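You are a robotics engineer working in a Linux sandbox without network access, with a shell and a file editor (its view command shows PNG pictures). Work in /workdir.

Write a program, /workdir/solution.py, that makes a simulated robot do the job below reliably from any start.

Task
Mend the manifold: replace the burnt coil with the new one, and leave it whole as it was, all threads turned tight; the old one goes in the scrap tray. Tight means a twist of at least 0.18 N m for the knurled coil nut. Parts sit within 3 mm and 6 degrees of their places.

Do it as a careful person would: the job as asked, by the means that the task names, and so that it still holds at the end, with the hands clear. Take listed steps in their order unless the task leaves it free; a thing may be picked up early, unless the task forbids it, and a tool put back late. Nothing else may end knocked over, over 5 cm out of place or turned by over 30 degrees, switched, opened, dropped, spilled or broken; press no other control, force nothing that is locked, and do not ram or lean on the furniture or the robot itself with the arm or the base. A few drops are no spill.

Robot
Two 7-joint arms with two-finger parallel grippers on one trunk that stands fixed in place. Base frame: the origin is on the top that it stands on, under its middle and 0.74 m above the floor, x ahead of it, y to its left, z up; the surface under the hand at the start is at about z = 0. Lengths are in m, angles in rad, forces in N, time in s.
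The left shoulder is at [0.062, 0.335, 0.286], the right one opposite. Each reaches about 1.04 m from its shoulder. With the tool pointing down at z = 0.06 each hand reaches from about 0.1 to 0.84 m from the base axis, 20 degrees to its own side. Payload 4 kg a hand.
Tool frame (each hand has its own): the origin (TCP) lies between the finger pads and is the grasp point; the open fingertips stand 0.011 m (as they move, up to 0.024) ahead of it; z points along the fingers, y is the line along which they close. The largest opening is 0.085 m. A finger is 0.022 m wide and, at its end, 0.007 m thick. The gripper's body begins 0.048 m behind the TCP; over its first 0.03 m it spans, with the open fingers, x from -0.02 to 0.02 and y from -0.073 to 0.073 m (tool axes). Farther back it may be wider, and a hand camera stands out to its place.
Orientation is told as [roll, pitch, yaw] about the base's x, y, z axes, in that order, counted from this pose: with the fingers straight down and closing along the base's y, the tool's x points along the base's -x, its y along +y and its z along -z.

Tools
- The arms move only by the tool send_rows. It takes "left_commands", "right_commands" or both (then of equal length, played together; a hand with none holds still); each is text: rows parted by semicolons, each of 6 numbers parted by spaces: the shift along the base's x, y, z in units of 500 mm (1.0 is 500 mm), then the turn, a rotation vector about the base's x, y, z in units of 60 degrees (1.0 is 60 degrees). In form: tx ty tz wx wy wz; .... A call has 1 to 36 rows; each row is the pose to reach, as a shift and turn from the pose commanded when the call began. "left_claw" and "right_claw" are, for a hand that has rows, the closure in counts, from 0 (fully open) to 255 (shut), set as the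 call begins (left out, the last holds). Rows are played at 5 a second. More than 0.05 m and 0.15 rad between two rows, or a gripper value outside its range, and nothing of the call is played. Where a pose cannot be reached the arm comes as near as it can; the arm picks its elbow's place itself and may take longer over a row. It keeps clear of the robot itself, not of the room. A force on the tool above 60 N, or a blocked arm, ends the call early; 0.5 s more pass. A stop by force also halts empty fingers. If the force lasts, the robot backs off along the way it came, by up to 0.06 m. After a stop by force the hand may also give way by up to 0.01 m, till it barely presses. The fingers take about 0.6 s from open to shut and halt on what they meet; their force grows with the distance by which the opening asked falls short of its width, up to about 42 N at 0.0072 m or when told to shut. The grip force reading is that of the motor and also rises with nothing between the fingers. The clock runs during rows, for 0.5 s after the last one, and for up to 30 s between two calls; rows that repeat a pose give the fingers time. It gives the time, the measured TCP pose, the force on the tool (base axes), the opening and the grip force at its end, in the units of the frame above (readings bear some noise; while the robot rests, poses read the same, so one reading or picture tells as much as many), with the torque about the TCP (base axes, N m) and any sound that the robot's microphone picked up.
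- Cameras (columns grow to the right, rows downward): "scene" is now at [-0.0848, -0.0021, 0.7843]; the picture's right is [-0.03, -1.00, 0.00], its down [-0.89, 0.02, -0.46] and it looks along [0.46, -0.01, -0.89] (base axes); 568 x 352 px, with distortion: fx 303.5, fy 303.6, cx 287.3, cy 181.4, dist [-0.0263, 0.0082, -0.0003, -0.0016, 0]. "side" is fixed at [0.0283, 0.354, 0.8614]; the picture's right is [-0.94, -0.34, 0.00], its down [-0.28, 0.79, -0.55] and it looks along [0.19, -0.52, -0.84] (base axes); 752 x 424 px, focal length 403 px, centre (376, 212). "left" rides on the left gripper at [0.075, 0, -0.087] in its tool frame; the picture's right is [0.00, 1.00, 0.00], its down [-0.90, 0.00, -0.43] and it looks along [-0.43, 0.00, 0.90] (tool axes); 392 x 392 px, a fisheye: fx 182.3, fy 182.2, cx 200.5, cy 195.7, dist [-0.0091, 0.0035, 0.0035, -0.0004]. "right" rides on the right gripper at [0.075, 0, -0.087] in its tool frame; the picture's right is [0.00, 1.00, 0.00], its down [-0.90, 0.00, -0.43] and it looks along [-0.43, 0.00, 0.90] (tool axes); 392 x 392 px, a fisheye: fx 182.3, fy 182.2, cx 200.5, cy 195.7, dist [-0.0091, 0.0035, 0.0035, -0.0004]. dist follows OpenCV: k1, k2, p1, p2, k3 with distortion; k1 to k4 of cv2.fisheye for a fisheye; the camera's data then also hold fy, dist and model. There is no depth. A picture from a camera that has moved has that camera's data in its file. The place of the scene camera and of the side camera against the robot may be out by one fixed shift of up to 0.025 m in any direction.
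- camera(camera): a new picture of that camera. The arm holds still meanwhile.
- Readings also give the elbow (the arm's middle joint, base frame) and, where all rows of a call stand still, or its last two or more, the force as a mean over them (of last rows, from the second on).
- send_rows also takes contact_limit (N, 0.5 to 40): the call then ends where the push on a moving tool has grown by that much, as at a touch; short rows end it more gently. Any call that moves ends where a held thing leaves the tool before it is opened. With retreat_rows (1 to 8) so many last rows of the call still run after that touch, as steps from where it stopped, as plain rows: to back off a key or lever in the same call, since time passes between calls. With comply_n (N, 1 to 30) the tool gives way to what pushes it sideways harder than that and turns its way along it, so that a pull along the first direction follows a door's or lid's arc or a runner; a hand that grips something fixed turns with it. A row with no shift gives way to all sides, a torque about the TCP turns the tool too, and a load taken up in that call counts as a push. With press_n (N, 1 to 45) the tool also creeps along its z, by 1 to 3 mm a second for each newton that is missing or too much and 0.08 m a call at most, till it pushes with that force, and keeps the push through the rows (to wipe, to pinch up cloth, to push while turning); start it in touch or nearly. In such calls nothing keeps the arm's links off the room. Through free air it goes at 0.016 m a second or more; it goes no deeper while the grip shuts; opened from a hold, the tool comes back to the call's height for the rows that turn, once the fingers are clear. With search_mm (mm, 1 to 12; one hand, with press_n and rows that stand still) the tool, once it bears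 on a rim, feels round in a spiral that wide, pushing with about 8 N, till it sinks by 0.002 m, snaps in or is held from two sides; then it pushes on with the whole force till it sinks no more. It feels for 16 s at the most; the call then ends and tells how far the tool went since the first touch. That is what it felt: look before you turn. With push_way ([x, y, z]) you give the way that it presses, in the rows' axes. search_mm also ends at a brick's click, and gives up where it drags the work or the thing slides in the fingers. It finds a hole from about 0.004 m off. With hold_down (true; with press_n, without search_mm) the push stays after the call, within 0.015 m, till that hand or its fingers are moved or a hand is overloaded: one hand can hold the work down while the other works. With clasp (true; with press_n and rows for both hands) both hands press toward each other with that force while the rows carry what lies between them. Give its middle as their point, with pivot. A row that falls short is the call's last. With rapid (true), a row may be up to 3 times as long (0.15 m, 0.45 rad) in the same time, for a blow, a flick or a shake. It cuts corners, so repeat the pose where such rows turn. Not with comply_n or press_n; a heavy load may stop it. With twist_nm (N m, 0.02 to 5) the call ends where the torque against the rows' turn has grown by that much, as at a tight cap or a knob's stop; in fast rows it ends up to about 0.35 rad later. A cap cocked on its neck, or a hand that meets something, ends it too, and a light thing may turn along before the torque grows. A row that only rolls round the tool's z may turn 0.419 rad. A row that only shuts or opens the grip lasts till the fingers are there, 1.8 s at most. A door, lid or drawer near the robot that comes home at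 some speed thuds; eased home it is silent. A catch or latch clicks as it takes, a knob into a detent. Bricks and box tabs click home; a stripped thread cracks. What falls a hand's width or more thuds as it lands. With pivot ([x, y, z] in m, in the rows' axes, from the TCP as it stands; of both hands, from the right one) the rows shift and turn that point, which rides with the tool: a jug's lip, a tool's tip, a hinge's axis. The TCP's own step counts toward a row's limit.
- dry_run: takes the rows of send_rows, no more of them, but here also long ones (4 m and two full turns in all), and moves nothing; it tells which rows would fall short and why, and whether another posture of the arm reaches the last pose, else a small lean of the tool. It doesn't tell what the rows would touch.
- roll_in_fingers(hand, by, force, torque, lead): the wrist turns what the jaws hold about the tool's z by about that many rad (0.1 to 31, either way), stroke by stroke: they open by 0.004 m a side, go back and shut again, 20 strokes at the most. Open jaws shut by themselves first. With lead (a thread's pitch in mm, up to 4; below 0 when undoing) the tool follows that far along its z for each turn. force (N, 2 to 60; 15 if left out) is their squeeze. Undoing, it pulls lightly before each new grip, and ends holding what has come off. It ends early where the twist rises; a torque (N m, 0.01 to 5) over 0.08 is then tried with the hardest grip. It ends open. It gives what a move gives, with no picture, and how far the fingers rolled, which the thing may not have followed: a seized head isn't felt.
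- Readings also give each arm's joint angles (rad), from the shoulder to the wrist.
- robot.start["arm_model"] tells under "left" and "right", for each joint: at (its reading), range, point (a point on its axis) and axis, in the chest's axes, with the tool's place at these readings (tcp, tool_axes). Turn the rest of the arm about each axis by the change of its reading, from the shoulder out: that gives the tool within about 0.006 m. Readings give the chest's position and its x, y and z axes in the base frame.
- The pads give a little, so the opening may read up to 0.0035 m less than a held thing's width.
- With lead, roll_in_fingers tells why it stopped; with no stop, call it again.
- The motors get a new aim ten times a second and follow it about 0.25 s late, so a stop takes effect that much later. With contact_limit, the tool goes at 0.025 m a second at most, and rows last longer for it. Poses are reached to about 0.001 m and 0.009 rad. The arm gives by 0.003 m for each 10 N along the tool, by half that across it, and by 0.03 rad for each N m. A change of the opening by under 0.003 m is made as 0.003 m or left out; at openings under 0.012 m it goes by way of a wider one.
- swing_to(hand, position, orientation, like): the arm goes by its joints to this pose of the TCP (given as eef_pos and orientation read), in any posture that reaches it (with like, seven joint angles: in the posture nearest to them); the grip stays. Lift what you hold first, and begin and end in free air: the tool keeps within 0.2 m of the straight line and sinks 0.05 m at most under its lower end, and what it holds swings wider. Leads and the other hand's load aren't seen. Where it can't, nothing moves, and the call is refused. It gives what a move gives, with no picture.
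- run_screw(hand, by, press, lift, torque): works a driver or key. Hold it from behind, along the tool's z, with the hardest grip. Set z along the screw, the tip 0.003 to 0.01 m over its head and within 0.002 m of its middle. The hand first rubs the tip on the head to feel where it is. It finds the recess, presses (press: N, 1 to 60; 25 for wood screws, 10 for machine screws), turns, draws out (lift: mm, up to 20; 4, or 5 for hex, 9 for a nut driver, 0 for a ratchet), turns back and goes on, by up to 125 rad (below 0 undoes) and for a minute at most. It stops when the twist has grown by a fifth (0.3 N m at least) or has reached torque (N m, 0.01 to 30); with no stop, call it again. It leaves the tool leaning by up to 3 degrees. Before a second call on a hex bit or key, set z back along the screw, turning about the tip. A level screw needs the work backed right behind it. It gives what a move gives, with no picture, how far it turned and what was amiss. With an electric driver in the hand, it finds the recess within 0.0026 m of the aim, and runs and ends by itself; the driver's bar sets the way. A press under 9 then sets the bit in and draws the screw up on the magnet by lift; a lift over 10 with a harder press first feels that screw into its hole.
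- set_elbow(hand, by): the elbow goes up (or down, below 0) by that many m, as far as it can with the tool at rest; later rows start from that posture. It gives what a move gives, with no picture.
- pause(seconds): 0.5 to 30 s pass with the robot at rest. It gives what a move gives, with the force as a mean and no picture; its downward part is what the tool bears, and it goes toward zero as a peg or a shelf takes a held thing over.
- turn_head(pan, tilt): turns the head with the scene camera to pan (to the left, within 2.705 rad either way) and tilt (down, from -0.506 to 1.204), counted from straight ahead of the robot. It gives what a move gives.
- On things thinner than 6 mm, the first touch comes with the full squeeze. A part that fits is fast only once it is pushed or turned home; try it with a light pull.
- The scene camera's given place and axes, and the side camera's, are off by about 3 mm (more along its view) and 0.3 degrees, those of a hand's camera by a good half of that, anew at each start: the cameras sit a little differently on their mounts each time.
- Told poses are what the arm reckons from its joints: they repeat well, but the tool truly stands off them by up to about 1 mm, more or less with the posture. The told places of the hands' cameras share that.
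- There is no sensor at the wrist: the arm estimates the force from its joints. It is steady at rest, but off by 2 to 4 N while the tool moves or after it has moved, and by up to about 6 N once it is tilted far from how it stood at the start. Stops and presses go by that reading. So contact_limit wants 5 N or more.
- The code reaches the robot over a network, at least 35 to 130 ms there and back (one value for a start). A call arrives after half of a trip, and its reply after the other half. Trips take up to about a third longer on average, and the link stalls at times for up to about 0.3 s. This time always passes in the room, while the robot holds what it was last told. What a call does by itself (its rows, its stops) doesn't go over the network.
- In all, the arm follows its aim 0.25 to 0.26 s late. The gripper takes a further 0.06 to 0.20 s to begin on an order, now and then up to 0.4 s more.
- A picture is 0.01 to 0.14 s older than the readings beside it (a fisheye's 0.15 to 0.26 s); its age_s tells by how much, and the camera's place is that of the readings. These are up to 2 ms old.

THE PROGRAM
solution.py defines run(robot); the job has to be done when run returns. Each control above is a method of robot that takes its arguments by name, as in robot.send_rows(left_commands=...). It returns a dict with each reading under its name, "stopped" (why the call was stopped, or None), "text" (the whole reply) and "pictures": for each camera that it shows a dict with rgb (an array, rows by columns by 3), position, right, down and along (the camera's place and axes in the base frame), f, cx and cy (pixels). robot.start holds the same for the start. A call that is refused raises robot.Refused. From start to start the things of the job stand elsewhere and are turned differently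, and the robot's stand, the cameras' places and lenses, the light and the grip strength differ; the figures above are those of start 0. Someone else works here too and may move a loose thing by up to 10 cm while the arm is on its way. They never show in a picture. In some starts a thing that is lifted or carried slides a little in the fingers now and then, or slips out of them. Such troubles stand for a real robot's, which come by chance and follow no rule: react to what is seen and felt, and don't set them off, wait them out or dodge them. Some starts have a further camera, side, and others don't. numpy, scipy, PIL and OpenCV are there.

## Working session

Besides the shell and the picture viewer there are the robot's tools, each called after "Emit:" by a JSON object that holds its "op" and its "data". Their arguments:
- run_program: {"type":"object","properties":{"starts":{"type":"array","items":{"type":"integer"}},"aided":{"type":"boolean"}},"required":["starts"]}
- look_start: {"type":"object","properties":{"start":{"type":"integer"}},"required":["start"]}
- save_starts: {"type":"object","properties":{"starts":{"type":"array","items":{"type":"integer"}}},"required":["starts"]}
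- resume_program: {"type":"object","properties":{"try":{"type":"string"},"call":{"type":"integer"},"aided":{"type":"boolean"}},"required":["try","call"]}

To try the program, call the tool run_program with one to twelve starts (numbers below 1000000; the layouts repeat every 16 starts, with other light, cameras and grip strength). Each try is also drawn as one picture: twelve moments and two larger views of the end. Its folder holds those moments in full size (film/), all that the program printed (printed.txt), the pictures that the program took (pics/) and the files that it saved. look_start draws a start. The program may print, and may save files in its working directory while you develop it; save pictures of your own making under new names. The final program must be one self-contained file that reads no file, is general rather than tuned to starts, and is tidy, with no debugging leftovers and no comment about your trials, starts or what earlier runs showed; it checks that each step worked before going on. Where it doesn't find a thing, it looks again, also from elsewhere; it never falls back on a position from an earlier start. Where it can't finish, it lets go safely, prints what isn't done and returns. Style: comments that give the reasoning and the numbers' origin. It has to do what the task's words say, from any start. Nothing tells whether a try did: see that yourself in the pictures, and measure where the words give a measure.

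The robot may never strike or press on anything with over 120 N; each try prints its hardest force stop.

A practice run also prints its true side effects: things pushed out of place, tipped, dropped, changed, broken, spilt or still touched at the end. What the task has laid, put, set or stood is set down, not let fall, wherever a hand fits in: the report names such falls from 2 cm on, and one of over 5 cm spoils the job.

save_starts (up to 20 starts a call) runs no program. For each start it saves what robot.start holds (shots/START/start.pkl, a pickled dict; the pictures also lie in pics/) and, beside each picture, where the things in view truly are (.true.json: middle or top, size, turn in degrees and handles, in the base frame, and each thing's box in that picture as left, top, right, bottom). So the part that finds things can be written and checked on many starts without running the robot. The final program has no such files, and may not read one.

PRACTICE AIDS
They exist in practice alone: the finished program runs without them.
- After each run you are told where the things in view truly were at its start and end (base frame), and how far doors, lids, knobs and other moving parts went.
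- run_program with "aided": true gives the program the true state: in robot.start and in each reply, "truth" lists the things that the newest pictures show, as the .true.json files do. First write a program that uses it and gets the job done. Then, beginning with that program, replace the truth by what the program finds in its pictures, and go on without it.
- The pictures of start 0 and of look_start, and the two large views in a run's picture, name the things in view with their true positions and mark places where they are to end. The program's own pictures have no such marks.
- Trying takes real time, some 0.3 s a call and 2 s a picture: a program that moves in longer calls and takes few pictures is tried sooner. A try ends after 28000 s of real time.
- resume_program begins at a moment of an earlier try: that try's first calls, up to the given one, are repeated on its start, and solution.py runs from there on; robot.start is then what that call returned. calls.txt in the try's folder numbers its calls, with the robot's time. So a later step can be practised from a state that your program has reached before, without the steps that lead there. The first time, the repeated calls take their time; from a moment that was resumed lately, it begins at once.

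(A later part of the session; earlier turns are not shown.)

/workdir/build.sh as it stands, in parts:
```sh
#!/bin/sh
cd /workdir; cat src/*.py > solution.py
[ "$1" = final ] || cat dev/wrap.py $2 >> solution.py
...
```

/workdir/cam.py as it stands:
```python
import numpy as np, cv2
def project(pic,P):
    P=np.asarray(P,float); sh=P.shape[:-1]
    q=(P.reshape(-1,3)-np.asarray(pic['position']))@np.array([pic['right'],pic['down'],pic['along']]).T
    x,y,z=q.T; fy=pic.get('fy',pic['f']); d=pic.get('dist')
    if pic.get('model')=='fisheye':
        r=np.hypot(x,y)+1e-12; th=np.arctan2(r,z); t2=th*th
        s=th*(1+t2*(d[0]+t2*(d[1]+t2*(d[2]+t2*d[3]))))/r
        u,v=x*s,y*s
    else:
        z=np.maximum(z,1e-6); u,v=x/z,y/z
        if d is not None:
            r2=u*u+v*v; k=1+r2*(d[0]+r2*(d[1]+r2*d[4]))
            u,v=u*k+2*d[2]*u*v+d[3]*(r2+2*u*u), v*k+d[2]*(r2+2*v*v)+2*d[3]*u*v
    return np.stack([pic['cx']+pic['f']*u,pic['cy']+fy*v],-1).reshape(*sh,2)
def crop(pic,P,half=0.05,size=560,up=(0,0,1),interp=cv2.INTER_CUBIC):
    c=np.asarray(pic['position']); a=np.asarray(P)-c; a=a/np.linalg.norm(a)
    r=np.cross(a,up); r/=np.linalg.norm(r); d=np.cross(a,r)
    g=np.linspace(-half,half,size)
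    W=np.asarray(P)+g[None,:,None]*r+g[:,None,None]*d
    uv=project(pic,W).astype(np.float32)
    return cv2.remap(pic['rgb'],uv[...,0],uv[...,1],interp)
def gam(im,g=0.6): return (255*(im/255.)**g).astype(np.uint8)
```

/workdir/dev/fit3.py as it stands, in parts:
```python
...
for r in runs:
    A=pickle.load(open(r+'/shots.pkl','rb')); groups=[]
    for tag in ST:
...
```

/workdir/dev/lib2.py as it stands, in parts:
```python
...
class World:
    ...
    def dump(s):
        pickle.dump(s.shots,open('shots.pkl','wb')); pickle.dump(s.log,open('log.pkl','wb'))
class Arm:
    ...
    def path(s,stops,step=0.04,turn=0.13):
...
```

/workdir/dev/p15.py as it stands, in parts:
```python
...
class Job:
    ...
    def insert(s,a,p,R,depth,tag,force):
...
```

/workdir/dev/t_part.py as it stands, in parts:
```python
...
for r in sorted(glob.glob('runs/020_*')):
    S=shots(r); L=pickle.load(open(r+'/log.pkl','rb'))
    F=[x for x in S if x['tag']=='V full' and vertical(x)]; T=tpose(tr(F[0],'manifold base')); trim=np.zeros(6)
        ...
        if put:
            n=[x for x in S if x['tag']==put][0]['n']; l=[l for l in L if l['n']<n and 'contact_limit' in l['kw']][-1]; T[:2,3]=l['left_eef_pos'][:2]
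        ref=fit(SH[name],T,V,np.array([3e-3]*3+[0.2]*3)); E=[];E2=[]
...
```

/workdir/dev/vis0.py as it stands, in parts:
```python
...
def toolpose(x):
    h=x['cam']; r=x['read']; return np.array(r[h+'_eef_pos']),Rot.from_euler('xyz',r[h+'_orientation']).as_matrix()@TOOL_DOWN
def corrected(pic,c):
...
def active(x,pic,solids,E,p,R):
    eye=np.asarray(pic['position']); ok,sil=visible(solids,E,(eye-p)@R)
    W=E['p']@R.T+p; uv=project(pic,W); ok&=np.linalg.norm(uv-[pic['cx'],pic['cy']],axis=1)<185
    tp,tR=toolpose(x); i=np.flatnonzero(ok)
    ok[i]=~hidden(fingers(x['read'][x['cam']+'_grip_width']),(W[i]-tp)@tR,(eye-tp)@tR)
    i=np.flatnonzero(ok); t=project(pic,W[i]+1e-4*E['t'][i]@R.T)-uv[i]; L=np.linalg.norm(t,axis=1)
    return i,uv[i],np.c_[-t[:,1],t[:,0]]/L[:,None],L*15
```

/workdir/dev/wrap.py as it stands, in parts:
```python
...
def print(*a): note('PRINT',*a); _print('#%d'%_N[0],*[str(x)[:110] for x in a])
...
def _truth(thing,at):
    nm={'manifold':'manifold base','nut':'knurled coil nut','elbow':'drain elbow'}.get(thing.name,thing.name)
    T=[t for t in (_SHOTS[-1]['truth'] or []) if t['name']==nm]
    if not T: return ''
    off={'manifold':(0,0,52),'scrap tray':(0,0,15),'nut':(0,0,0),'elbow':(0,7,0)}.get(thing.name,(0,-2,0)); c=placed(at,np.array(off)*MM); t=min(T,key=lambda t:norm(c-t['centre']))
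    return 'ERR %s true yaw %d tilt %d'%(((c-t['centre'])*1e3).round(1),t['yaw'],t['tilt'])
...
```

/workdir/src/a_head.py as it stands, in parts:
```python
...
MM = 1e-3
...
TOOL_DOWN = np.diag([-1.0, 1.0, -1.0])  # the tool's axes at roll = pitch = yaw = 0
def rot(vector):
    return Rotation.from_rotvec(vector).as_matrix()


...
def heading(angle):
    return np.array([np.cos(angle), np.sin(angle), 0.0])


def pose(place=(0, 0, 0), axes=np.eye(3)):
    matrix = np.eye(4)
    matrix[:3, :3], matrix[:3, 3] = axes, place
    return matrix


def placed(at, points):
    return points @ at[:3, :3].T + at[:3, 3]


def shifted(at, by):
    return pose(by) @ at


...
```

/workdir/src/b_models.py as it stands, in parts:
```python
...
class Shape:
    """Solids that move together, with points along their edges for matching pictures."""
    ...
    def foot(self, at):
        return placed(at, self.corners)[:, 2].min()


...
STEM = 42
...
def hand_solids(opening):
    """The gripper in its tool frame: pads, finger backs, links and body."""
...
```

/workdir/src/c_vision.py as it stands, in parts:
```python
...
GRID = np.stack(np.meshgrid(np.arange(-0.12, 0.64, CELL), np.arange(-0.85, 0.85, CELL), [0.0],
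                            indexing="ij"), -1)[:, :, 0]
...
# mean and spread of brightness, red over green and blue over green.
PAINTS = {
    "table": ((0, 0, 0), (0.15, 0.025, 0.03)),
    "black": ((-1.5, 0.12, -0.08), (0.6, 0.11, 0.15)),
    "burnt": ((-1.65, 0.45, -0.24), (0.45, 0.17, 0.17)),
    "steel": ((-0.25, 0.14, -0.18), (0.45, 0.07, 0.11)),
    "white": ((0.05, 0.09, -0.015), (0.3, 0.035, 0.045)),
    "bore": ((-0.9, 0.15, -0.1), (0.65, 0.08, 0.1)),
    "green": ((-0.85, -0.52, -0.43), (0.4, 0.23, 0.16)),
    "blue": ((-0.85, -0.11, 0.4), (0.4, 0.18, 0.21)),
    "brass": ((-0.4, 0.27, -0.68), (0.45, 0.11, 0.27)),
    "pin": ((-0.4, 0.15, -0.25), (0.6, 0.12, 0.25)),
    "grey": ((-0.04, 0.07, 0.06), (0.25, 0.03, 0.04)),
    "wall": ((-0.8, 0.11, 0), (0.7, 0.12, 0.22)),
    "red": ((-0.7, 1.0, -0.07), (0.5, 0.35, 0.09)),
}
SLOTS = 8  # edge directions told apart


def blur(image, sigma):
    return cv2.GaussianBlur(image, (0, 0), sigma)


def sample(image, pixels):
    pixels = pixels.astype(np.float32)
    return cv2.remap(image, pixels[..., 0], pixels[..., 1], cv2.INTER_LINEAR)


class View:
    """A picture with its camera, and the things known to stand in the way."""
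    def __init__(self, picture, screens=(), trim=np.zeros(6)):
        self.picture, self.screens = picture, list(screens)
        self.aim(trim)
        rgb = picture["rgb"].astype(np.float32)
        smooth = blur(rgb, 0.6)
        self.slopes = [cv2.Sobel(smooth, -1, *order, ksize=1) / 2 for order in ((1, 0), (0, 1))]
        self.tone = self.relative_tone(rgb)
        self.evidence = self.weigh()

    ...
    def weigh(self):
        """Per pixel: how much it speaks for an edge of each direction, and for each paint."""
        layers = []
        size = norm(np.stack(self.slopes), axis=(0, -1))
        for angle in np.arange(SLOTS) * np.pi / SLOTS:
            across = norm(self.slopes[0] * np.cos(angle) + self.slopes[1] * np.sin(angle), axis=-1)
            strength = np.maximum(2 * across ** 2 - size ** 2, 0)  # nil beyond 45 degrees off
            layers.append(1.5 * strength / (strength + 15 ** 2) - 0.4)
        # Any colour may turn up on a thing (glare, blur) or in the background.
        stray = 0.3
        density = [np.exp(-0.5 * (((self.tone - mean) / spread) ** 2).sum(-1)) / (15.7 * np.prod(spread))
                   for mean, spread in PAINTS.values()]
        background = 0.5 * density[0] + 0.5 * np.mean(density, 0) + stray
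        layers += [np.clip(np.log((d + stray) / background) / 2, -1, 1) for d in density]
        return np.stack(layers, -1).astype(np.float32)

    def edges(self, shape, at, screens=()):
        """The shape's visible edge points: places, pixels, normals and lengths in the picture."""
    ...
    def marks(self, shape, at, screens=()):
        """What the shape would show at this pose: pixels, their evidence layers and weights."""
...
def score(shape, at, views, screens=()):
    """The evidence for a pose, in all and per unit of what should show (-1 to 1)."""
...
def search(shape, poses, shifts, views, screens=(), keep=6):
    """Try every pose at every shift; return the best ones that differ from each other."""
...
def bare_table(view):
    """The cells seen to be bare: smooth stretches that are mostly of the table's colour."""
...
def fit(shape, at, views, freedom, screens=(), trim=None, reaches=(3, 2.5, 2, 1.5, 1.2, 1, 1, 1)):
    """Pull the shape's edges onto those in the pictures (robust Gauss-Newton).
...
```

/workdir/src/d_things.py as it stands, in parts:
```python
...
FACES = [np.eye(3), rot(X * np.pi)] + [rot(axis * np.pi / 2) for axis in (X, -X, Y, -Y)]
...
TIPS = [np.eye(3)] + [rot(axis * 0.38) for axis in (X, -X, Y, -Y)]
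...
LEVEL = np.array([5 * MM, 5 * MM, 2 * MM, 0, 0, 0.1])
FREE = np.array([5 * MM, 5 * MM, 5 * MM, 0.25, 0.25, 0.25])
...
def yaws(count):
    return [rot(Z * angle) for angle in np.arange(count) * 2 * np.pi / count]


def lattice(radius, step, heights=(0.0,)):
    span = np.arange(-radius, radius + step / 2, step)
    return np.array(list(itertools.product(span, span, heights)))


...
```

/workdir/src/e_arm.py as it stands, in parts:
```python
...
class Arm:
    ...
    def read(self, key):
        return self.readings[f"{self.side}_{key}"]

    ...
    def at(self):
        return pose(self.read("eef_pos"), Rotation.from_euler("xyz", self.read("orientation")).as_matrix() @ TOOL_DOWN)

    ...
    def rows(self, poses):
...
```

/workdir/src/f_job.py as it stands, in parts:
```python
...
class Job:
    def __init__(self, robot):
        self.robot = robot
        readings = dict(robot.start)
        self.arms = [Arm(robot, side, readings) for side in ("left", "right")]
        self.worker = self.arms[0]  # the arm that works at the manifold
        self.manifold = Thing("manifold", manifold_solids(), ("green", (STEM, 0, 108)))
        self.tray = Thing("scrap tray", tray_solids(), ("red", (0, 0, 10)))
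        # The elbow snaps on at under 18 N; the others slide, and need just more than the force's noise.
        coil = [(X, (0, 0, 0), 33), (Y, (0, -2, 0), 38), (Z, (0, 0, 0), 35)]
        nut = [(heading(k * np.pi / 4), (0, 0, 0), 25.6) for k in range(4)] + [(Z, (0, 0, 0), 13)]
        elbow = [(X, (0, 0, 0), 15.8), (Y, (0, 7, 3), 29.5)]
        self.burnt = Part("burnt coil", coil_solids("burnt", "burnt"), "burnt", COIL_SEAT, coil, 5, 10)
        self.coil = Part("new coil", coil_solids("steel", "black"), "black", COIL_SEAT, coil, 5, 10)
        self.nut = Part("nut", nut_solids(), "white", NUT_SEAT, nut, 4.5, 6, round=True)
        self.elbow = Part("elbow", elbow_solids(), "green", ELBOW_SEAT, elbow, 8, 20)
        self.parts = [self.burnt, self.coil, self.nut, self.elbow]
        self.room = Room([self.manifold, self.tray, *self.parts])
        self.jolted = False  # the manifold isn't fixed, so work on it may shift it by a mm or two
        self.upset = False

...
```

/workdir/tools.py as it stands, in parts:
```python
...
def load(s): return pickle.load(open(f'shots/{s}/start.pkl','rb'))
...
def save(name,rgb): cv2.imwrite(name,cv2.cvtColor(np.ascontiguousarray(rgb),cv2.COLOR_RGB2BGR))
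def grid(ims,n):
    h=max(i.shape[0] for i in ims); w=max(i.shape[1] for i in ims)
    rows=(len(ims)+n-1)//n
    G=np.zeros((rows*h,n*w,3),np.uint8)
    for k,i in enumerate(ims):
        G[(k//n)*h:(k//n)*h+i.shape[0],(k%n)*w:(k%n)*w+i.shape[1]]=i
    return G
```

```bash
cd /workdir && cat > dev/vv.py <<'EOF'
import sys,pickle,glob,time,os
sys.path.insert(0,'/workdir')
for f in sorted(glob.glob('/workdir/src/*.py')): exec(compile(open(f).read(),f,'exec'))
from cam import crop,gam
from tools import save,grid
def shots(r): return pickle.load(open(('' if r.startswith('runs') else 'runs/')+r+'/shots.pkl','rb'))
def log(r): return pickle.load(open(('' if r.startswith('runs') else 'runs/')+r+'/log.pkl','rb'))
def toolpose(x):
    h=x['cam']; r=x['read']; return pose(r[h+'_eef_pos'],Rotation.from_euler('xyz',r[h+'_orientation']).as_matrix()@TOOL_DOWN)
def mkview(x,trim=None):
    if trim is None: trim=x.get('trim',np.array([0,0,0,0.007,0,0]))
    sc=[(Shape(hand_solids(x['read'][x['cam']+'_grip_width']),0.05),toolpose(x))] if x['cam'] in('left','right') else []
    return View(x['pic'],sc,trim)
def tr(x,name,near=None):
    c=[t for t in x['truth'] if t['name']==name]
    if near is not None: c.sort(key=lambda t:norm(np.array(t['centre'])-near))
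    return c[0] if c else None
OFF={'manifold base':(0,0,-0.052),'scrap tray':(0,0,-0.015),'new coil':(0,0.002,0),'burnt coil':(0,0.002,0),'drain elbow':(0,-0.007,0),'knurled coil nut':(0,0,0)}
class _R:
    start={f'{h}_{k}':[0,0,0] for h in('left','right') for k in('eef_pos','orientation')}
J=Job(_R)
TH={'manifold base':J.manifold,'scrap tray':J.tray,'new coil':J.coil,'burnt coil':J.burnt,'drain elbow':J.elbow,'knurled coil nut':J.nut}
SH={k:v.shape for k,v in TH.items()}; BY={v.name:v for v in TH.values()}
def tpose(t): return pose(t['centre'],rot(Z*np.radians(t['yaw'])))@pose(OFF[t['name']])
def draw(view,items,centre,half,size=300,label=None,g=0.75):
    a=centre-view.eye; dist=norm(a); a=a/dist; r=np.cross(view.axes[:,1],a); r/=norm(r); d=np.cross(a,r)
    gg=np.linspace(-half,half,size); W=centre+gg[None,:,None]*r+gg[:,None,None]*d; uv=view.project(W).astype(np.float32)
    im=gam(cv2.remap(view.picture['rgb'],uv[...,0],uv[...,1],cv2.INTER_CUBIC),g).copy()
    for k,(sh,at) in enumerate(items):
        q=view.edges(sh,at)[0]-view.eye; s=dist/(q@a)
        for u in (np.c_[q@r*s,q@d*s]/half+1)/2*(size-1): cv2.circle(im,(int(round(u[0])),int(round(u[1]))),1 if size>300 else 0,[(255,0,255),(0,255,255),(255,255,0)][k%3],-1)
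    if label: cv2.putText(im,label,(2,12),0,0.4,(255,255,255),2); cv2.putText(im,label,(2,12),0,0.4,(0,0,0),1)
    return im
def parts_score(shape,at,view,screens=()):
    px,layers,w=view.marks(shape,at,screens); u,v=np.rint(px).astype(int).T; e=view.evidence[v,u,layers]; out={}
    m=layers<SLOTS; out['edge']=(round(float(w[m].sum())),round(float(w[m]@e[m]/max(w[m].sum(),1e-9)),2))
    for k,p in enumerate(PAINTS):
        m=layers==SLOTS+k
        if m.any(): out[p]=(round(float(w[m].sum())),round(float(w[m]@e[m]/w[m].sum()),2),np.median(view.tone[v[m],u[m]],0).round(2).tolist())
    return out
EOF
sed -n 1,40p tools.py | head -40
cat > dev/t1.py <<'EOF'
exec(open('dev/vv.py').read())
ims=[]
for r,ks,name,near in (('021_start10',(16,17),'burnt coil',None),('021_start3',(16,17),'burnt coil',None),('021_start2',(9,10,11,14),'knurled coil nut',(0.222,-0.271,0.084))):
    S=shots(r)
    for k in ks:
        x=S[k]; v=mkview(x); t=tr(x,name,near and np.array(near)); at=fit(SH[name],tpose(t),[v],LEVEL)
        print(r,k,np.round(at[:3,3]-tpose(t)[:3,3],4),np.round(score(SH[name],at,[v]),2),parts_score(SH[name],at,v))
        ims.append(draw(v,[(SH[name],at)],at[:3,3],0.05,300,f'{r} {k}'))
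save(grid(ims,4),'a')
EOF
python3 dev/t1.py; ls v | head
```

```text
import pickle, json, glob, numpy as np, cv2
def load(s): return pickle.load(open(f'shots/{s}/start.pkl','rb'))
def truth(s):
    out=[]
    seen=set()
    for c in ['scene','side','left','right']:
        try: t=json.load(open(f'shots/{s}/pics/000_{c}.true.json'))
        except: continue
        for th in t['things']:
            k=(th['name'],tuple(th.get('centre',th.get('top',[]))))
            if k not in seen: seen.add(k); out.append(th)
    return out
def save(name,rgb): cv2.imwrite(name,cv2.cvtColor(np.ascontiguousarray(rgb),cv2.COLOR_RGB2BGR))
def grid(ims,n):
    h=max(i.shape[0] for i in ims); w=max(i.shape[1] for i in ims)
    rows=(len(ims)+n-1)//n
    G=np.zeros((rows*h,n*w,3),np.uint8)
    for k,i in enumerate(ims):
        G[(k//n)*h:(k//n)*h+i.shape[0],(k%n)*w:(k%n)*w+i.shape[1]]=i
    return G
021_start10 16 [-0.0001 -0.0004  0.0018] [243.42   0.28] {'edge': (448, 0.08), 'black': (19, 0.4, [-2.759999990463257, 0.05999999865889549, 0.05999999865889549]), 'burnt': (387, 0.52, [-1.5499999523162842, 0.3799999952316284, -0.10000000149011612]), 'pin': (2, 0.64, [-0.05000000074505806, 0.23999999463558197, -0.2199999988079071])}
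021_start10 17 [-0.0015  0.0008  0.0009] [240.7    0.26] {'edge': (541, -0.07), 'black': (22, 0.43, [-2.5, 0.23999999463558197, 0.03999999910593033]), 'burnt': (361, 0.74, [-1.8300000429153442, 0.4699999988079071, -0.1899999976158142]), 'pin': (7, -0.02, [-1.9299999475479126, 0.8999999761581421, -0.019999999552965164])}
021_start3 16 [-0.0005 -0.0003  0.0025] [286.64   0.32] {'edge': (483, 0.17), 'black': (19, 0.27, [-2.619999885559082, 0.12999999523162842, 0.14000000059604645]), 'burnt': (386, 0.52, [-1.399999976158142, 0.4399999976158142, -0.11999999731779099]), 'pin': (11, 0.07, [-0.6200000047683716, 0.6499999761581421, -0.33000001311302185])}
021_start3 17 [-0.0004  0.0015  0.0014] [363.62   0.39] {'edge': (561, 0.18), 'black': (18, 0.2, [-2.3399999141693115, 0.33000001311302185, 0.05999999865889549]), 'burnt': (356, 0.73, [-1.5499999523162842, 0.47999998927116394, -0.20999999344348907]), 'pin': (7, -0.05, [-1.0700000524520874, 1.0, -0.20000000298023224])}
021_start2 9 [0.0041 0.0006 0.0011] [141.16   0.46] {'edge': (164, 0.68), 'white': (131, 0.2, [-0.4399999976158142, 0.15000000596046448, -0.07999999821186066]), 'bore': (10, 0.27, [-1.2100000381469727, 0.3199999928474426, -0.5899999737739563])}
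021_start2 10 [-0.0004 -0.0036 -0.0001] [61.03  0.2 ] {'edge': (162, 0.47), 'white': (129, -0.13, [-0.4399999976158142, 0.1599999964237213, -0.10999999940395355]), 'bore': (9, 0.05, [-1.0, 0.28999999165534973, -0.5199999809265137])}
021_start2 11 [-0.0004 -0.003  -0.0007] [35.88  0.1 ] {'edge': (179, 0.43), 'white': (161, -0.25, [-0.5400000214576721, 0.17000000178813934, -0.11999999731779099]), 'bore': (11, -0.06, [-1.0, 0.3100000023841858, -0.6600000262260437])}
021_start2 14 [ 0.0027  0.0015 -0.0005] [179.05   0.5 ] {'edge': (184, 0.67), 'white': (159, 0.35, [-0.4000000059604645, 0.15000000596046448, -0.07000000029802322]), 'bore': (12, 0.04, [-1.309999942779541, 0.36000001430511475, -0.5799999833106995])}
a.png
all_scene.png
b.png
leaf.png
scenes0.png
scenes1.png
show.pngTraceback (most recent call last):
  File "/workdir/dev/t1.py", line 9, in <module>
    save(grid(ims,4),'a')
    ~~~~^^^^^^^^^^^^^^^^^
  File "/workdir/tools.py", line 13, in save
    def save(name,rgb): cv2.imwrite(name,cv2.cvtColor(np.ascontiguousarray(rgb),cv2.COLOR_RGB2BGR))
                                         ~~~~~~~~~~~~^^^^^^^^^^^^^^^^^^^^^^^^^^^^^^^^^^^^^^^^^^^^^
cv2.error: OpenCV(4.12.0) :-1: error: (-5:Bad argument) in function 'cvtColor'
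> Overload resolution failed:
>  - src data type = <U1 is not supported
>  - Expected Ptr<cv::UMat> for argument 'src'
```

```bash
cd /workdir && sed -i "s/^from tools import save,grid/import tools\nfrom tools import grid\ndef save(im,name='a'): tools.save(f'v\/{name}.png',im)/; s/np.median(view.tone\[v\[m\],u\[m\]\],0).round(2)/np.median(view.tone[v[m],u[m]],0).astype(float).round(2)/" dev/vv.py && python3 dev/t1.py >/dev/null
```

```text
(no output)
```

View /workdir/v/a.png

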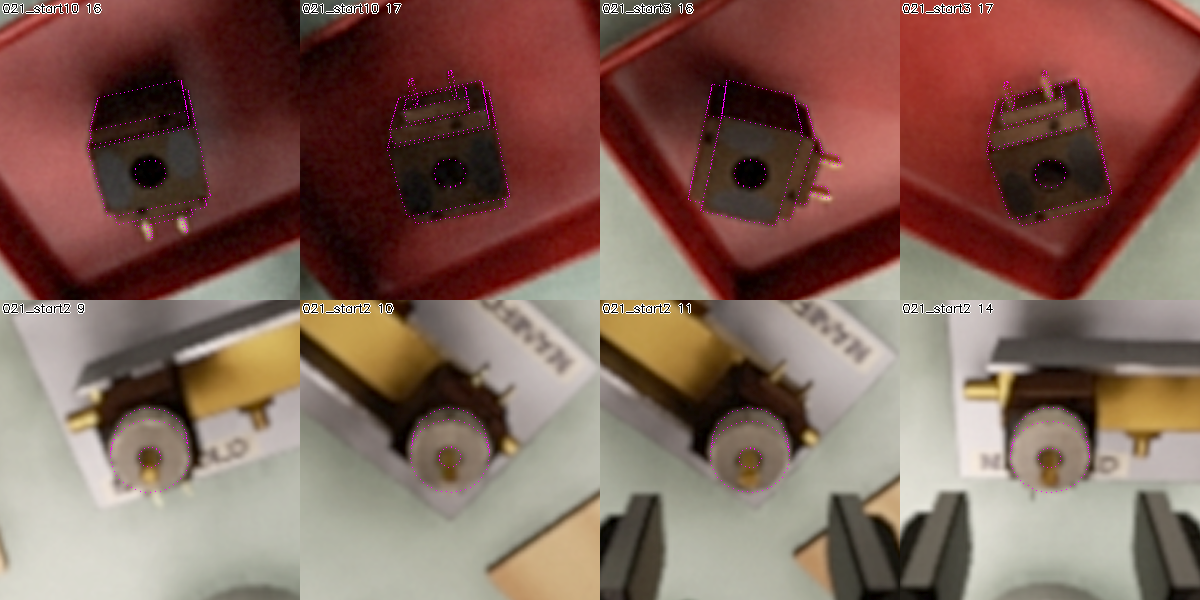

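```bash
cd /workdir && ls runs | tr '\n' ' '; cat > dev/mkset.py <<'EOF'
# close views with truth -> list of (run, shot index, name, pose)
exec(open('dev/vv.py').read())
out=[]
for r in sys.argv[2:]:
    if not os.path.exists(r+'/shots.pkl'): continue
    S=shots(r); n=0
    for k,x in enumerate(S):
        if x['cam'] not in('left','right') or not x.get('truth'): continue
        eye=np.array(x['pic']['position']); T=toolpose(x); items=[]
        for t in x['truth']:
            if t['name'] in SH and 'centre' in t and t.get('tilt',0)<3:
                c=np.array(t['centre']); d=c-eye
                if norm(d)<0.26 and d@x['pic']['along']/norm(d)>0.7 and norm(c-T[:3,3])>0.035: items.append((t['name'],tpose(t)))
        man=[a for nme,a in items if nme=='manifold base']
        if man: items=[(nme,a) for nme,a in items if nme=='manifold base' or norm((placed(man[0],X*STEM*MM)-a[:3,3])[:2])>0.02]
        if items and (n<60):
            out.append(dict(run=r,k=k,x={q:x[q] for q in('cam','pic','read')},items=items)); n+=1
    print(r,len(S),n)
pickle.dump(out,open(sys.argv[1],'wb'))
EOF
python3 dev/mkset.py dev/set1.pkl runs/018_* runs/020_* runs/021_*; ls -la dev/set1.pkl
```

```text
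002_start0 003_start0 004_start0 005_start0 006_start0 007_start0 008_start0 009_start0 010_start0 011_start0 013_start9 014_start9 015_start0 016_start0 016_start1 016_start7 016_start9 017_start6 018_start0 018_start1 018_start10 018_start11 018_start2 018_start3 018_start4 018_start5 018_start6 018_start7 018_start8 018_start9 019_start22 019_start26 019_start28 019_start29 019_start30 019_start31 019_start33 019_start39 020_start1 020_start11 020_start13 020_start15 020_start22 020_start31 020_start6 020_start8 021_start10 021_start2 021_start3 runs/018_start0 30 21
runs/018_start1 57 47
runs/018_start10 31 21
runs/018_start11 38 27
runs/018_start2 13 8
runs/018_start3 31 21
runs/018_start4 31 19
runs/018_start5 23 17
runs/018_start6 50 41
runs/018_start7 34 26
runs/018_start8 30 22
runs/018_start9 38 28
runs/020_start1 49 45
runs/020_start11 54 49
runs/020_start13 98 60
runs/020_start15 108 60
runs/020_start22 106 60
runs/020_start31 60 56
runs/020_start6 107 60
runs/020_start8 54 50
runs/021_start10 256 60
runs/021_start2 62 60
runs/021_start3 49 46
-rw-r--r-- 1 agent agent 418478570 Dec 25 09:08 dev/set1.pkl
```

```bash
cd /workdir && cat > dev/t2.py <<'EOF'
exec(open('dev/vv.py').read())
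D=pickle.load(open('dev/set1.pkl','rb')); rows=[]; keep=[]
for e in D[::2]:
    v=mkview(e['x']); items=[]
    for nme,at in e['items']:
        sc=[(SH[n2],a2) for n2,a2 in e['items'] if a2 is not at]
        at=fit(SH[nme],at,[v],LEVEL,sc)
        px,layers,w=v.marks(SH[nme],at,sc)
        if w.sum()<120: continue
        items.append((nme,at))
        u,q=np.rint(px).astype(int).T
        for k,p in enumerate(PAINTS):
            m=layers==SLOTS+k
            if m.sum()>3: rows.append((e['run'],nme,p,v.tone[q[m],u[m]][:60:1] if m.sum()<60 else v.tone[q[m],u[m]][::m.sum()//60]))
    if items: keep.append(dict(e,items=items))
pickle.dump(rows,open('dev/tones.pkl','wb')); pickle.dump(keep,open('dev/set2.pkl','wb'))
for p in PAINTS:
    T=[t for r,n,q,t in rows if q==p]
    if not T: continue
    T=np.vstack(T); m=np.median(T,0); s=1.48*np.median(abs(T-m),0); ok=(abs(T-m)<3*s).all(1); C=np.corrcoef(T[ok].T); sd=T[ok].std(0)
    print(p,len(T),m.round(2),sd.round(3),'slopes',(C[0,1:]*sd[1:]/sd[0]).round(2),'corr',C[0,1].round(2),C[0,2].round(2),C[1,2].round(2),PAINTS[p])
for p in('white','burnt','green','steel'):
    print(p)
    for r in sorted({r for r,*_ in rows}):
        T=[t for r2,n,q,t in rows if q==p and r2==r and n!='manifold base']
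        if T: M=np.array([np.median(t,0) for t in T]); print('  ',r[5:],len(T),np.median(M,0).round(2),M.min(0).round(2),M.max(0).round(2))
EOF
time python3 dev/t2.py 2>&1 | cut -c1-170 | head -64
```

```text
black 6939 [-1.43  0.14 -0.09] [0.708 0.099 0.142] slopes [-0.03 -0.01] corr -0.2 -0.05 -0.38 ((-1.5, 0.12, -0.08), (0.6, 0.11, 0.15))
burnt 24941 [-1.72  0.39 -0.23] [0.562 0.161 0.165] slopes [-0.14  0.04] corr -0.5 0.12 -0.46 ((-1.65, 0.45, -0.24), (0.45, 0.17, 0.17))
steel 8431 [-0.22  0.11 -0.14] [0.456 0.073 0.141] slopes [-0.09  0.22] corr -0.55 0.7 -0.71 ((-0.25, 0.14, -0.18), (0.45, 0.07, 0.11))
white 19216 [-0.27  0.11 -0.06] [0.387 0.044 0.066] slopes [-0.05  0.14] corr -0.42 0.82 -0.45 ((0.05, 0.09, -0.015), (0.3, 0.035, 0.045))
bore 1599 [-0.94  0.16 -0.15] [0.471 0.107 0.204] slopes [-0.1  0.2] corr -0.44 0.47 -0.84 ((-0.9, 0.15, -0.1), (0.65, 0.08, 0.1))
green 19088 [-0.92 -0.49 -0.41] [0.438 0.21  0.152] slopes [0.23 0.27] corr 0.48 0.77 0.83 ((-0.85, -0.52, -0.43), (0.4, 0.23, 0.16))
blue 1823 [-1.   -0.12  0.42] [0.435 0.198 0.219] slopes [ 0.04 -0.13] corr 0.09 -0.25 -0.87 ((-0.85, -0.11, 0.4), (0.4, 0.18, 0.21))
brass 8593 [-0.67  0.32 -0.74] [0.478 0.102 0.266] slopes [-0.17  0.21] corr -0.8 0.38 -0.66 ((-0.4, 0.27, -0.68), (0.45, 0.11, 0.27))
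pin 1375 [-0.91  0.23 -0.28] [0.591 0.143 0.235] slopes [-0.16  0.23] corr -0.66 0.59 -0.64 ((-0.4, 0.15, -0.25), (0.6, 0.12, 0.25))
grey 29691 [-0.09  0.08  0.04] [0.248 0.027 0.041] slopes [-0.05  0.07] corr -0.49 0.43 -0.47 ((-0.04, 0.07, 0.06), (0.25, 0.03, 0.04))
wall 4650 [-1.01  0.13 -0.04] [0.577 0.066 0.096] slopes [-0.05  0.07] corr -0.47 0.41 -0.67 ((-0.8, 0.11, 0), (0.7, 0.12, 0.22))
red 2378 [-1.11  1.1  -0.03] [0.62  0.404 0.087] slopes [-0.4  -0.03] corr -0.61 -0.2 0.04 ((-0.7, 1.0, -0.07), (0.5, 0.35, 0.09))
white
   018_start0 4 [-0.57  0.14 -0.1 ] [-0.95  0.12 -0.13] [ 0.12  0.16 -0.04]
   018_start1 5 [-0.02  0.11 -0.05] [-0.72  0.08 -0.11] [0.24 0.12 0.03]
   018_start10 5 [-0.37  0.11 -0.08] [-0.72  0.09 -0.09] [ 0.07  0.13 -0.02]
   018_start11 6 [0.32 0.1  0.03] [-0.77  0.07 -0.08] [0.37 0.14 0.08]
   018_start2 3 [-0.63  0.14 -0.11] [-1.    0.13 -0.14] [-0.47  0.16 -0.1 ]
   018_start3 5 [-0.1   0.12 -0.06] [-0.69  0.12 -0.1 ] [-0.06  0.13 -0.05]
   018_start4 3 [-0.3   0.11 -0.09] [-0.65  0.1  -0.13] [-0.04  0.13 -0.07]
   018_start5 5 [-0.16  0.11 -0.09] [-0.53  0.09 -0.12] [ 0.18  0.12 -0.01]
   018_start6 9 [-0.24  0.11 -0.11] [-1.37  0.07 -0.23] [0.24 0.12 0.08]
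   018_start7 3 [-0.56  0.14 -0.09] [-1.41  0.12 -0.16] [-0.48  0.17 -0.08]
   018_start8 7 [-0.02  0.12 -0.05] [-0.66  0.07 -0.07] [0.38 0.13 0.04]
   018_start9 8 [-0.02  0.07  0.03] [-1.21  0.06 -0.18] [0.3  0.17 0.05]
   020_start1 15 [-0.15  0.12 -0.06] [-0.61  0.08 -0.11] [0.14 0.13 0.01]
   020_start11 16 [-0.18  0.13 -0.05] [-0.77  0.06 -0.1 ] [0.39 0.14 0.01]
   020_start13 14 [-0.38  0.12 -0.08] [-0.92  0.09 -0.14] [ 0.02  0.15 -0.02]
   020_start15 18 [-0.29  0.14 -0.05] [-0.66  0.07 -0.1 ] [0.24 0.15 0.07]
   020_start22 15 [-0.3   0.12 -0.09] [-0.8   0.02 -0.16] [0.16 0.13 0.06]
   020_start31 18 [-0.24  0.13 -0.07] [-0.81 -0.02 -0.1 ] [0.15 0.15 0.08]
   020_start6 15 [-0.23  0.11 -0.09] [-0.68  0.07 -0.14] [0.23 0.13 0.06]
   020_start8 19 [-0.16  0.1  -0.04] [-0.66  0.07 -0.08] [0.38 0.13 0.04]
   021_start10 5 [-0.47  0.11 -0.07] [-0.66  0.1  -0.09] [-0.29  0.13 -0.05]
   021_start2 29 [0.17 0.06 0.03] [-0.95  0.05 -0.12] [0.26 0.16 0.04]
   021_start3 12 [-0.07  0.11 -0.07] [-0.52  0.06 -0.09] [0.25 0.12 0.04]
burnt
   018_start0 6 [-1.77  0.4  -0.21] [-2.19  0.24 -0.32] [-1.52  0.54 -0.14]
   018_start1 6 [-1.73  0.42 -0.21] [-2.   0.3 -0.3] [-1.4   0.74 -0.09]
   018_start10 7 [-1.79  0.41 -0.26] [-2.04  0.29 -0.31] [-1.6   0.46 -0.  ]
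   018_start11 5 [-1.48  0.46 -0.23] [-2.15  0.26 -0.28] [-1.3   0.47 -0.09]
   018_start2 4 [-1.87  0.41 -0.17] [-2.11  0.23 -0.25] [-1.58  0.49 -0.13]
   018_start3 7 [-1.52  0.46 -0.29] [-2.17  0.35 -0.36] [-1.41  0.49 -0.18]
   018_start4 6 [-1.66  0.43 -0.29] [-1.93  0.25 -0.33] [-1.49  0.46 -0.15]
   018_start5 7 [-1.54  0.36 -0.31] [-1.71  0.3  -0.39] [-1.4   0.43 -0.24]
   018_start6 7 [-1.59  0.41 -0.34] [-1.83  0.36 -0.4 ] [-1.48  0.52 -0.24]
   018_start7 7 [-1.79  0.34 -0.17] [-2.27  0.16 -0.28] [-1.37  0.47 -0.07]
   018_start8 7 [-1.65  0.4  -0.22] [-1.87  0.27 -0.31] [-1.41  0.49 -0.12]
   018_start9 7 [-2.02  0.34 -0.13] [-2.27  0.21 -0.29] [-1.82  0.44 -0.08]
   020_start1 22 [-1.68  0.38 -0.23] [-1.93  0.28 -0.34] [-1.25  0.45 -0.13]
   020_start11 22 [-1.8   0.41 -0.22] [-2.32  0.31 -0.32] [-1.33  0.47 -0.11]
   020_start13 22 [-1.73  0.4  -0.25] [-2.09  0.29 -0.34] [-1.32  0.49 -0.13]
   020_start15 26 [-1.79  0.41 -0.16] [-2.1   0.31 -0.3 ] [-1.41  0.51 -0.09]
   020_start22 22 [-1.74  0.39 -0.31] [-2.03  0.25 -0.37] [-1.28  0.48 -0.17]
   020_start31 25 [-1.82  0.42 -0.23] [-2.14  0.35 -0.34] [-1.27  0.52 -0.14]
   020_start6 22 [-1.6   0.38 -0.31] [-1.85  0.29 -0.39] [-1.32  0.48 -0.15]
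   020_start8 22 [-1.6   0.34 -0.21] [-2.41  0.25 -0.27] [-1.36  0.42 -0.12]
   021_start10 17 [-1.78  0.39 -0.12] [-2.27  0.33 -0.28] [-1.29  0.5  -0.03]
   021_start2 30 [-1.87  0.38 -0.21] [-1.99  0.29 -0.27] [-1.51  0.46 -0.16]
   021_start3 8 [-1.55  0.39 -0.29] [-1.83  0.33 -0.34] [-1.37  0.48 -0.12]
green
   018_start0 5 [-0.85 -0.43 -0.44] [-1.44 -0.7  -0.53] [-0.47 -0.32 -0.27]
   018_start1 12 [-0.88 -0.65 -0.43] [-1.2  -0.69 -0.53] [-0.65 -0.31 -0.31]
   018_start10 4 [-0.97 -0.47 -0.38] [-1.29 -0.6  -0.49] [-0.52 -0.44 -0.28]
real	1m58.334s
user	3m13.196s
sys	0m0.553s
```

```bash
cd /workdir && rm dev/set1.pkl && cat > dev/t3.py <<'EOF'
exec(open('dev/vv.py').read())
rows=pickle.load(open('dev/tones.pkl','rb'))
for p in PAINTS:
    T=[t for r,n,q,t in rows if q==p]
    if not T: continue
    T=np.vstack(T); T=T-np.clip(T[:,:1],-1,0.5)*[0,-0.06,0.13]
    m=np.median(T,0); s=1.48*np.median(abs(T-m),0); ok=(abs(T-m)<3*s).all(1); C=np.corrcoef(T[ok].T); sd=T[ok].std(0)
    print(p,len(T),m.round(2),s.round(3),sd.round(3),'corr',C[0,1].round(2),C[0,2].round(2),C[1,2].round(2))
D=pickle.load(open('dev/set2.pkl','rb'))
# table tones
T=[]
for e in D[::6]:
    v=mkview(e['x']); b=bare_table(v)&(norm((GRID-v.eye)[...,:2],axis=-1)<0.2)
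    if b.sum()>100: T.append(sample(v.tone,v.project(GRID[b][::5])[:,None])[:,0])
T=np.vstack(T)
for lo,hi in((-1,-.6),(-.6,-.4),(-.4,-.2),(-.2,0),(0,.2),(.2,.5)):
    m=(T[:,0]>lo)&(T[:,0]<hi); print(lo,hi,m.sum(),np.median(T[m],0).round(3),T[m].std(0).round(3))
EOF
python3 dev/t3.py
```

```text
black 6939 [-1.43  0.09  0.02] [0.747 0.089 0.155] [0.707 0.097 0.147] corr -0.1 -0.18 -0.36
burnt 24941 [-1.72  0.33 -0.1 ] [0.532 0.172 0.156] [0.563 0.157 0.154] corr -0.47 0.06 -0.43
steel 8431 [-0.22  0.1  -0.11] [0.535 0.051 0.101] [0.443 0.055 0.093] corr -0.27 0.49 -0.53
white 19216 [-0.27  0.09 -0.02] [0.438 0.034 0.038] [0.38  0.032 0.034] corr -0.04 0.16 -0.26
bore 1599 [-0.94  0.12 -0.05] [0.482 0.121 0.172] [0.471 0.1   0.182] corr -0.33 0.34 -0.82
green 19088 [-0.92 -0.54 -0.3 ] [0.501 0.234 0.13 ] [0.437 0.216 0.13 ] corr 0.52 0.67 0.86
blue 1823 [-1.   -0.17  0.54] [0.448 0.225 0.256] [0.437 0.202 0.233] corr 0.13 -0.32 -0.87
brass 8593 [-0.67  0.28 -0.67] [0.481 0.085 0.211] [0.474 0.082 0.23 ] corr -0.75 0.28 -0.57
pin 1375 [-0.91  0.18 -0.19] [0.653 0.139 0.213] [0.586 0.131 0.208] corr -0.59 0.46 -0.59
grey 29691 [-0.09  0.08  0.05] [0.27  0.022 0.032] [0.244 0.021 0.033] corr -0.06 -0.3 -0.21
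wall 4650 [-1.01  0.1   0.04] [0.725 0.086 0.126] [0.601 0.077 0.117] corr -0.33 0.14 -0.71
red 2378 [-1.11  1.05  0.07] [0.715 0.35  0.084] [0.618 0.392 0.092] corr -0.6 -0.45 0.25
-1 -0.6 0 [nan nan nan] [nan nan nan]
-0.6 -0.4 18 [-0.44   0.001 -0.096] [0.035 0.007 0.007]
-0.4 -0.2 157 [-0.261 -0.008 -0.082] [0.056 0.017 0.017]
-0.2 0 11844 [-0.015 -0.002 -0.023] [0.033 0.012 0.025]
0 0.2 30281 [0.019 0.002 0.004] [0.021 0.009 0.018]
0.2 0.5 58 [0.223 0.056 0.039] [0.031 0.018 0.021]
numpy/_core/fromnumeric.py:3860: RuntimeWarning: Mean of empty slice.
  return _methods._mean(a, axis=axis, dtype=dtype,
numpy/_core/_methods.py:136: RuntimeWarning: invalid value encountered in divide
  ret = um.true_divide(
numpy/_core/_methods.py:222: RuntimeWarning: Degrees of freedom <= 0 for slice
  ret = _var(a, axis=axis, dtype=dtype, out=out, ddof=ddof,
numpy/_core/_methods.py:180: RuntimeWarning: invalid value encountered in divide
  arrmean = um.true_divide(arrmean, div, out=arrmean,
numpy/_core/_methods.py:211: RuntimeWarning: invalid value encountered in divide
  ret = um.true_divide(
```

```bash
cd /workdir && cp -r src src_v1 && python3 - <<'EOF'
import re
p='src/c_vision.py'; s=open(p).read()
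a=s.index('PAINTS = {'); b=s.index('SLOTS = 8')
s=s[:a]+'''PAINTS = {
    "table": ((0, 0, -0.005), (0.15, 0.025, 0.035)),
    "black": ((-1.5, 0.08, 0.03), (0.65, 0.1, 0.15)),
    "burnt": ((-1.7, 0.36, -0.1), (0.5, 0.16, 0.16)),
    "steel": ((-0.25, 0.11, -0.13), (0.45, 0.06, 0.1)),
    "white": ((-0.15, 0.09, -0.015), (0.4, 0.033, 0.037)),
    "bore": ((-0.9, 0.11, -0.03), (0.55, 0.1, 0.16)),
    "green": ((-0.9, -0.55, -0.31), (0.43, 0.22, 0.14)),
    "blue": ((-0.95, -0.17, 0.53), (0.43, 0.2, 0.23)),
    "brass": ((-0.55, 0.27, -0.65), (0.48, 0.09, 0.23)),
    "pin": ((-0.7, 0.16, -0.19), (0.6, 0.13, 0.22)),
    "grey": ((-0.07, 0.075, 0.055), (0.25, 0.025, 0.035)),
    "wall": ((-0.9, 0.08, 0.06), (0.65, 0.1, 0.16)),
    "red": ((-0.9, 1.0, 0.05), (0.6, 0.37, 0.09)),
}
SHADE = np.array([0, -0.06, 0.13])  # shade is warmer than direct light: colour goes with brightness so
'''+s[b:]
s=s.replace('''        smooth = blur(rgb, 0.6)
        self.slopes = [cv2.Sobel(smooth, -1, *order, ksize=1) / 2 for order in ((1, 0), (0, 1))]
''','''        smooth = blur(rgb, 0.6)
        gain = np.sqrt(150 / (blur(rgb, 3).mean(-1, keepdims=True) + 10))  # edges are fainter in the dark
        self.slopes = [cv2.Sobel(smooth, -1, *order, ksize=1) / 2 * gain for order in ((1, 0), (0, 1))]
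''')
s=s.replace('''        density = [np.exp(-0.5 * (((self.tone - mean) / spread) ** 2).sum(-1))''','''        tone = self.tone - SHADE * self.tone[..., :1].clip(-1, 0.5)
        density = [np.exp(-0.5 * (((tone - mean) / spread) ** 2).sum(-1))''')
open(p,'w').write(s)
EOF
sed -i "s#glob.glob('/workdir/src/\*.py')#glob.glob('/workdir/'+os.environ.get('SRC','src')+'/*.py')#" dev/vv.py
cat > dev/t4.py <<'EOF'
exec(open('dev/vv.py').read())
D=pickle.load(open('dev/set2.pkl','rb')); R={}
for e in D[::2]+[e for e in D[1::2] if '021' in e['run']]:
    v=mkview(e['x'])
    for nme,at in e['items']:
        sc=[(SH[n2],a2) for n2,a2 in e['items'] if a2 is not at]
        tot,sh=score(SH[nme],at,[v],sc); kind=nme+(' on stem' if at[2,3]>0.05 else ' tray' if nme=='burnt coil' and 0.02<at[2,3]<0.024 else '')
        off=np.mean([score(SH[nme],shifted(at,heading(a)*0.05),[v],sc)[1] for a in(0,2,4)])
        R.setdefault(kind,[]).append((sh,off))
for k,v in sorted(R.items()):
    v=np.array(v); print(k.ljust(26),len(v),np.percentile(v[:,0],[0,5,25,50,75]).round(2),'off',np.percentile(v[:,1],[50,95]).round(2))
EOF
(SRC=src_v1 OMP_NUM_THREADS=1 python3 dev/t4.py > /tmp/a.txt &  OMP_NUM_THREADS=1 python3 dev/t4.py > /tmp/b.txt; wait); cat /tmp/a.txt; echo; cat /tmp/b.txt
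```

```text
burnt coil                 23 [0.32 0.32 0.36 0.39 0.41] off [-0.56 -0.53]
burnt coil on stem         146 [0.07 0.16 0.31 0.36 0.41] off [-0.48 -0.35]
burnt coil tray            13 [0.15 0.2  0.25 0.28 0.34] off [-0.2  -0.12]
drain elbow                71 [0.47 0.54 0.6  0.68 0.71] off [-0.6  -0.42]
drain elbow on stem        62 [0.37 0.42 0.55 0.64 0.69] off [-0.53 -0.41]
knurled coil nut           42 [0.26 0.6  0.65 0.74 0.78] off [-0.54 -0.37]
knurled coil nut on stem   100 [-0.04  0.2   0.37  0.54  0.71] off [-0.29 -0.18]
manifold base              190 [-0.01  0.41  0.52  0.59  0.65] off [-0.35 -0.28]
new coil                   42 [0.23 0.27 0.42 0.53 0.63] off [-0.34 -0.22]
new coil on stem           9 [0.31 0.34 0.38 0.43 0.49] off [-0.36 -0.24]
scrap tray                 17 [0.31 0.33 0.39 0.45 0.47] off [-0.15 -0.01]

burnt coil                 23 [0.46 0.47 0.5  0.51 0.53] off [-0.59 -0.59]
burnt coil on stem         146 [0.18 0.23 0.4  0.45 0.5 ] off [-0.48 -0.34]
burnt coil tray            13 [0.3  0.36 0.41 0.43 0.49] off [-0.17 -0.07]
drain elbow                71 [0.56 0.58 0.65 0.71 0.76] off [-0.61 -0.43]
drain elbow on stem        62 [0.49 0.51 0.62 0.69 0.73] off [-0.53 -0.4 ]
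knurled coil nut           42 [0.25 0.62 0.69 0.77 0.83] off [-0.59 -0.47]
knurled coil nut on stem   100 [0.32 0.54 0.69 0.78 0.84] off [-0.38 -0.18]
manifold base              190 [0.24 0.51 0.59 0.64 0.69] off [-0.35 -0.26]
new coil                   42 [0.22 0.26 0.48 0.64 0.67] off [-0.38 -0.25]
new coil on stem           9 [0.34 0.39 0.48 0.51 0.56] off [-0.36 -0.24]
scrap tray                 17 [0.34 0.34 0.49 0.56 0.59] off [-0.11  0.02]
```

```bash
cd /workdir && cat > dev/t5.py <<'EOF'
exec(open('dev/vv.py').read())
S=shots('021_start10'); L=[l for l in log('021_start10') if l['call']=='recognise' and l['result'] is None]
seen=[]; E=[]
for l in L:
    p=l['guess'][:3,3]
    if all(norm(p-q)>0.025 for q in seen): seen.append(p); E.append(l)
part=int(sys.argv[1]); ims=[]
import builtins
for l in E[part::2]:
    V=[mkview(x) for x in S[l['shot']-l['count']:l['shot']]]; out=[]
    for th in (J.coil,J.burnt,J.nut):
        shape=th.shape; guess=l['guess']
        poses = [pose(guess[:3, 3], yaw @ tip @ face) for face in FACES for tip in TIPS[:1] for yaw in yaws(24)]
        found = search(shape, poses, lattice(0.018, 0.002, np.arange(-0.014, 0.04, 0.002)), V, [], keep=8)
        fits = [fit(shape, at, V, FREE) for at in found]
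        at=max(fits,key=lambda a:score(shape,a,V)[0]*(shape.foot(a)>-0.005)); t,s=score(shape,at,V); out.append('%s %.0f %.2f foot %.0f'%(th.name,t,s,shape.foot(at)*1e3))
        if th is J.coil: ims.append(draw(V[0],[(shape,at)],at[:3,3],0.05,200,'%.2f'%s))
    print(l['guess'][:2,3].round(2),out,flush=True)
save(grid(ims,6),'ab'[part])
EOF
(OMP_NUM_THREADS=1 python3 dev/t5.py 0 > /tmp/a.txt &  OMP_NUM_THREADS=1 python3 dev/t5.py 1 > /tmp/b.txt; wait); cat /tmp/a.txt; echo; cat /tmp/b.txt; python3 -c "
import cv2,numpy as np
cv2.imwrite('v/a.png',np.vstack([cv2.imread('v/a.png'),cv2.imread('v/b.png')]))"
```

```text
[ 0.19 -0.28] ['new coil 353 0.21 foot -4', 'burnt coil 797 0.45 foot 4', 'nut 5 0.01 foot 23']
[0.09 0.18] ['new coil 1238 0.67 foot 8', 'burnt coil 424 0.23 foot 8', 'nut 10 0.02 foot 13']
[0.28 0.42] ['new coil 308 0.23 foot -24', 'burnt coil 68 0.05 foot -24', 'nut 80 0.15 foot 13']
[-0.1  -0.07] ['new coil 144 0.10 foot -5', 'burnt coil -60 -0.05 foot -18', 'nut 25 0.04 foot 28']
[-0.1   0.07] ['new coil -25 -0.02 foot -13', 'burnt coil 150 0.10 foot 3', 'nut -8 -0.02 foot -14']
[0.28 0.51] ['new coil 263 0.14 foot -4', 'burnt coil 57 0.03 foot 6', 'nut 53 0.09 foot 10']
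[ 0.19 -0.08] ['new coil 306 0.13 foot 35', 'burnt coil 55 0.03 foot 0', 'nut 159 0.24 foot 44']
[ 0.23 -0.34] ['new coil 73 0.05 foot -23', 'burnt coil 18 0.01 foot -5', 'nut 68 0.12 foot 39']
[0.26 0.75] ['new coil 189 0.11 foot -4', 'burnt coil -240 -0.14 foot -9', 'nut 81 0.19 foot -6']
[0.28 0.47] ['new coil 165 0.11 foot -17', 'burnt coil 65 0.05 foot -26', 'nut 12 0.03 foot -2']

[ 0.19 -0.33] ['new coil -26 -0.01 foot 20', 'burnt coil 127 0.06 foot 33', 'nut -10 -0.02 foot 43']
[-0.09  0.47] ['new coil -48 -0.04 foot -21', 'burnt coil 215 0.17 foot -19', 'nut -41 -0.10 foot -10']
[0.24 0.42] ['new coil 131 0.09 foot -16', 'burnt coil 133 0.09 foot -13', 'nut 52 0.10 foot 7']
[ 0.23 -0.25] ['new coil 12 0.01 foot -13', 'burnt coil 26 0.01 foot 36', 'nut 19 0.04 foot 7']
[ 0.21 -0.01] ['new coil 79 0.07 foot 20', 'burnt coil 69 0.06 foot 20', 'nut 66 0.14 foot 72']
[0.23 0.87] ['new coil 242 0.09 foot 35', 'burnt coil -52 -0.03 foot -27', 'nut 3 0.01 foot 35']
[-0.13  0.41] ['new coil -15 -0.01 foot -17', 'burnt coil 387 0.25 foot -3', 'nut -33 -0.08 foot -11']
[0.31 0.44] ['new coil 334 0.18 foot 0', 'burnt coil -7 -0.00 foot 14', 'nut -27 -0.04 foot 39']
[0.23 0.49] ['new coil 77 0.05 foot 4', 'burnt coil 112 0.06 foot 1', 'nut 72 0.13 foot 4']
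```

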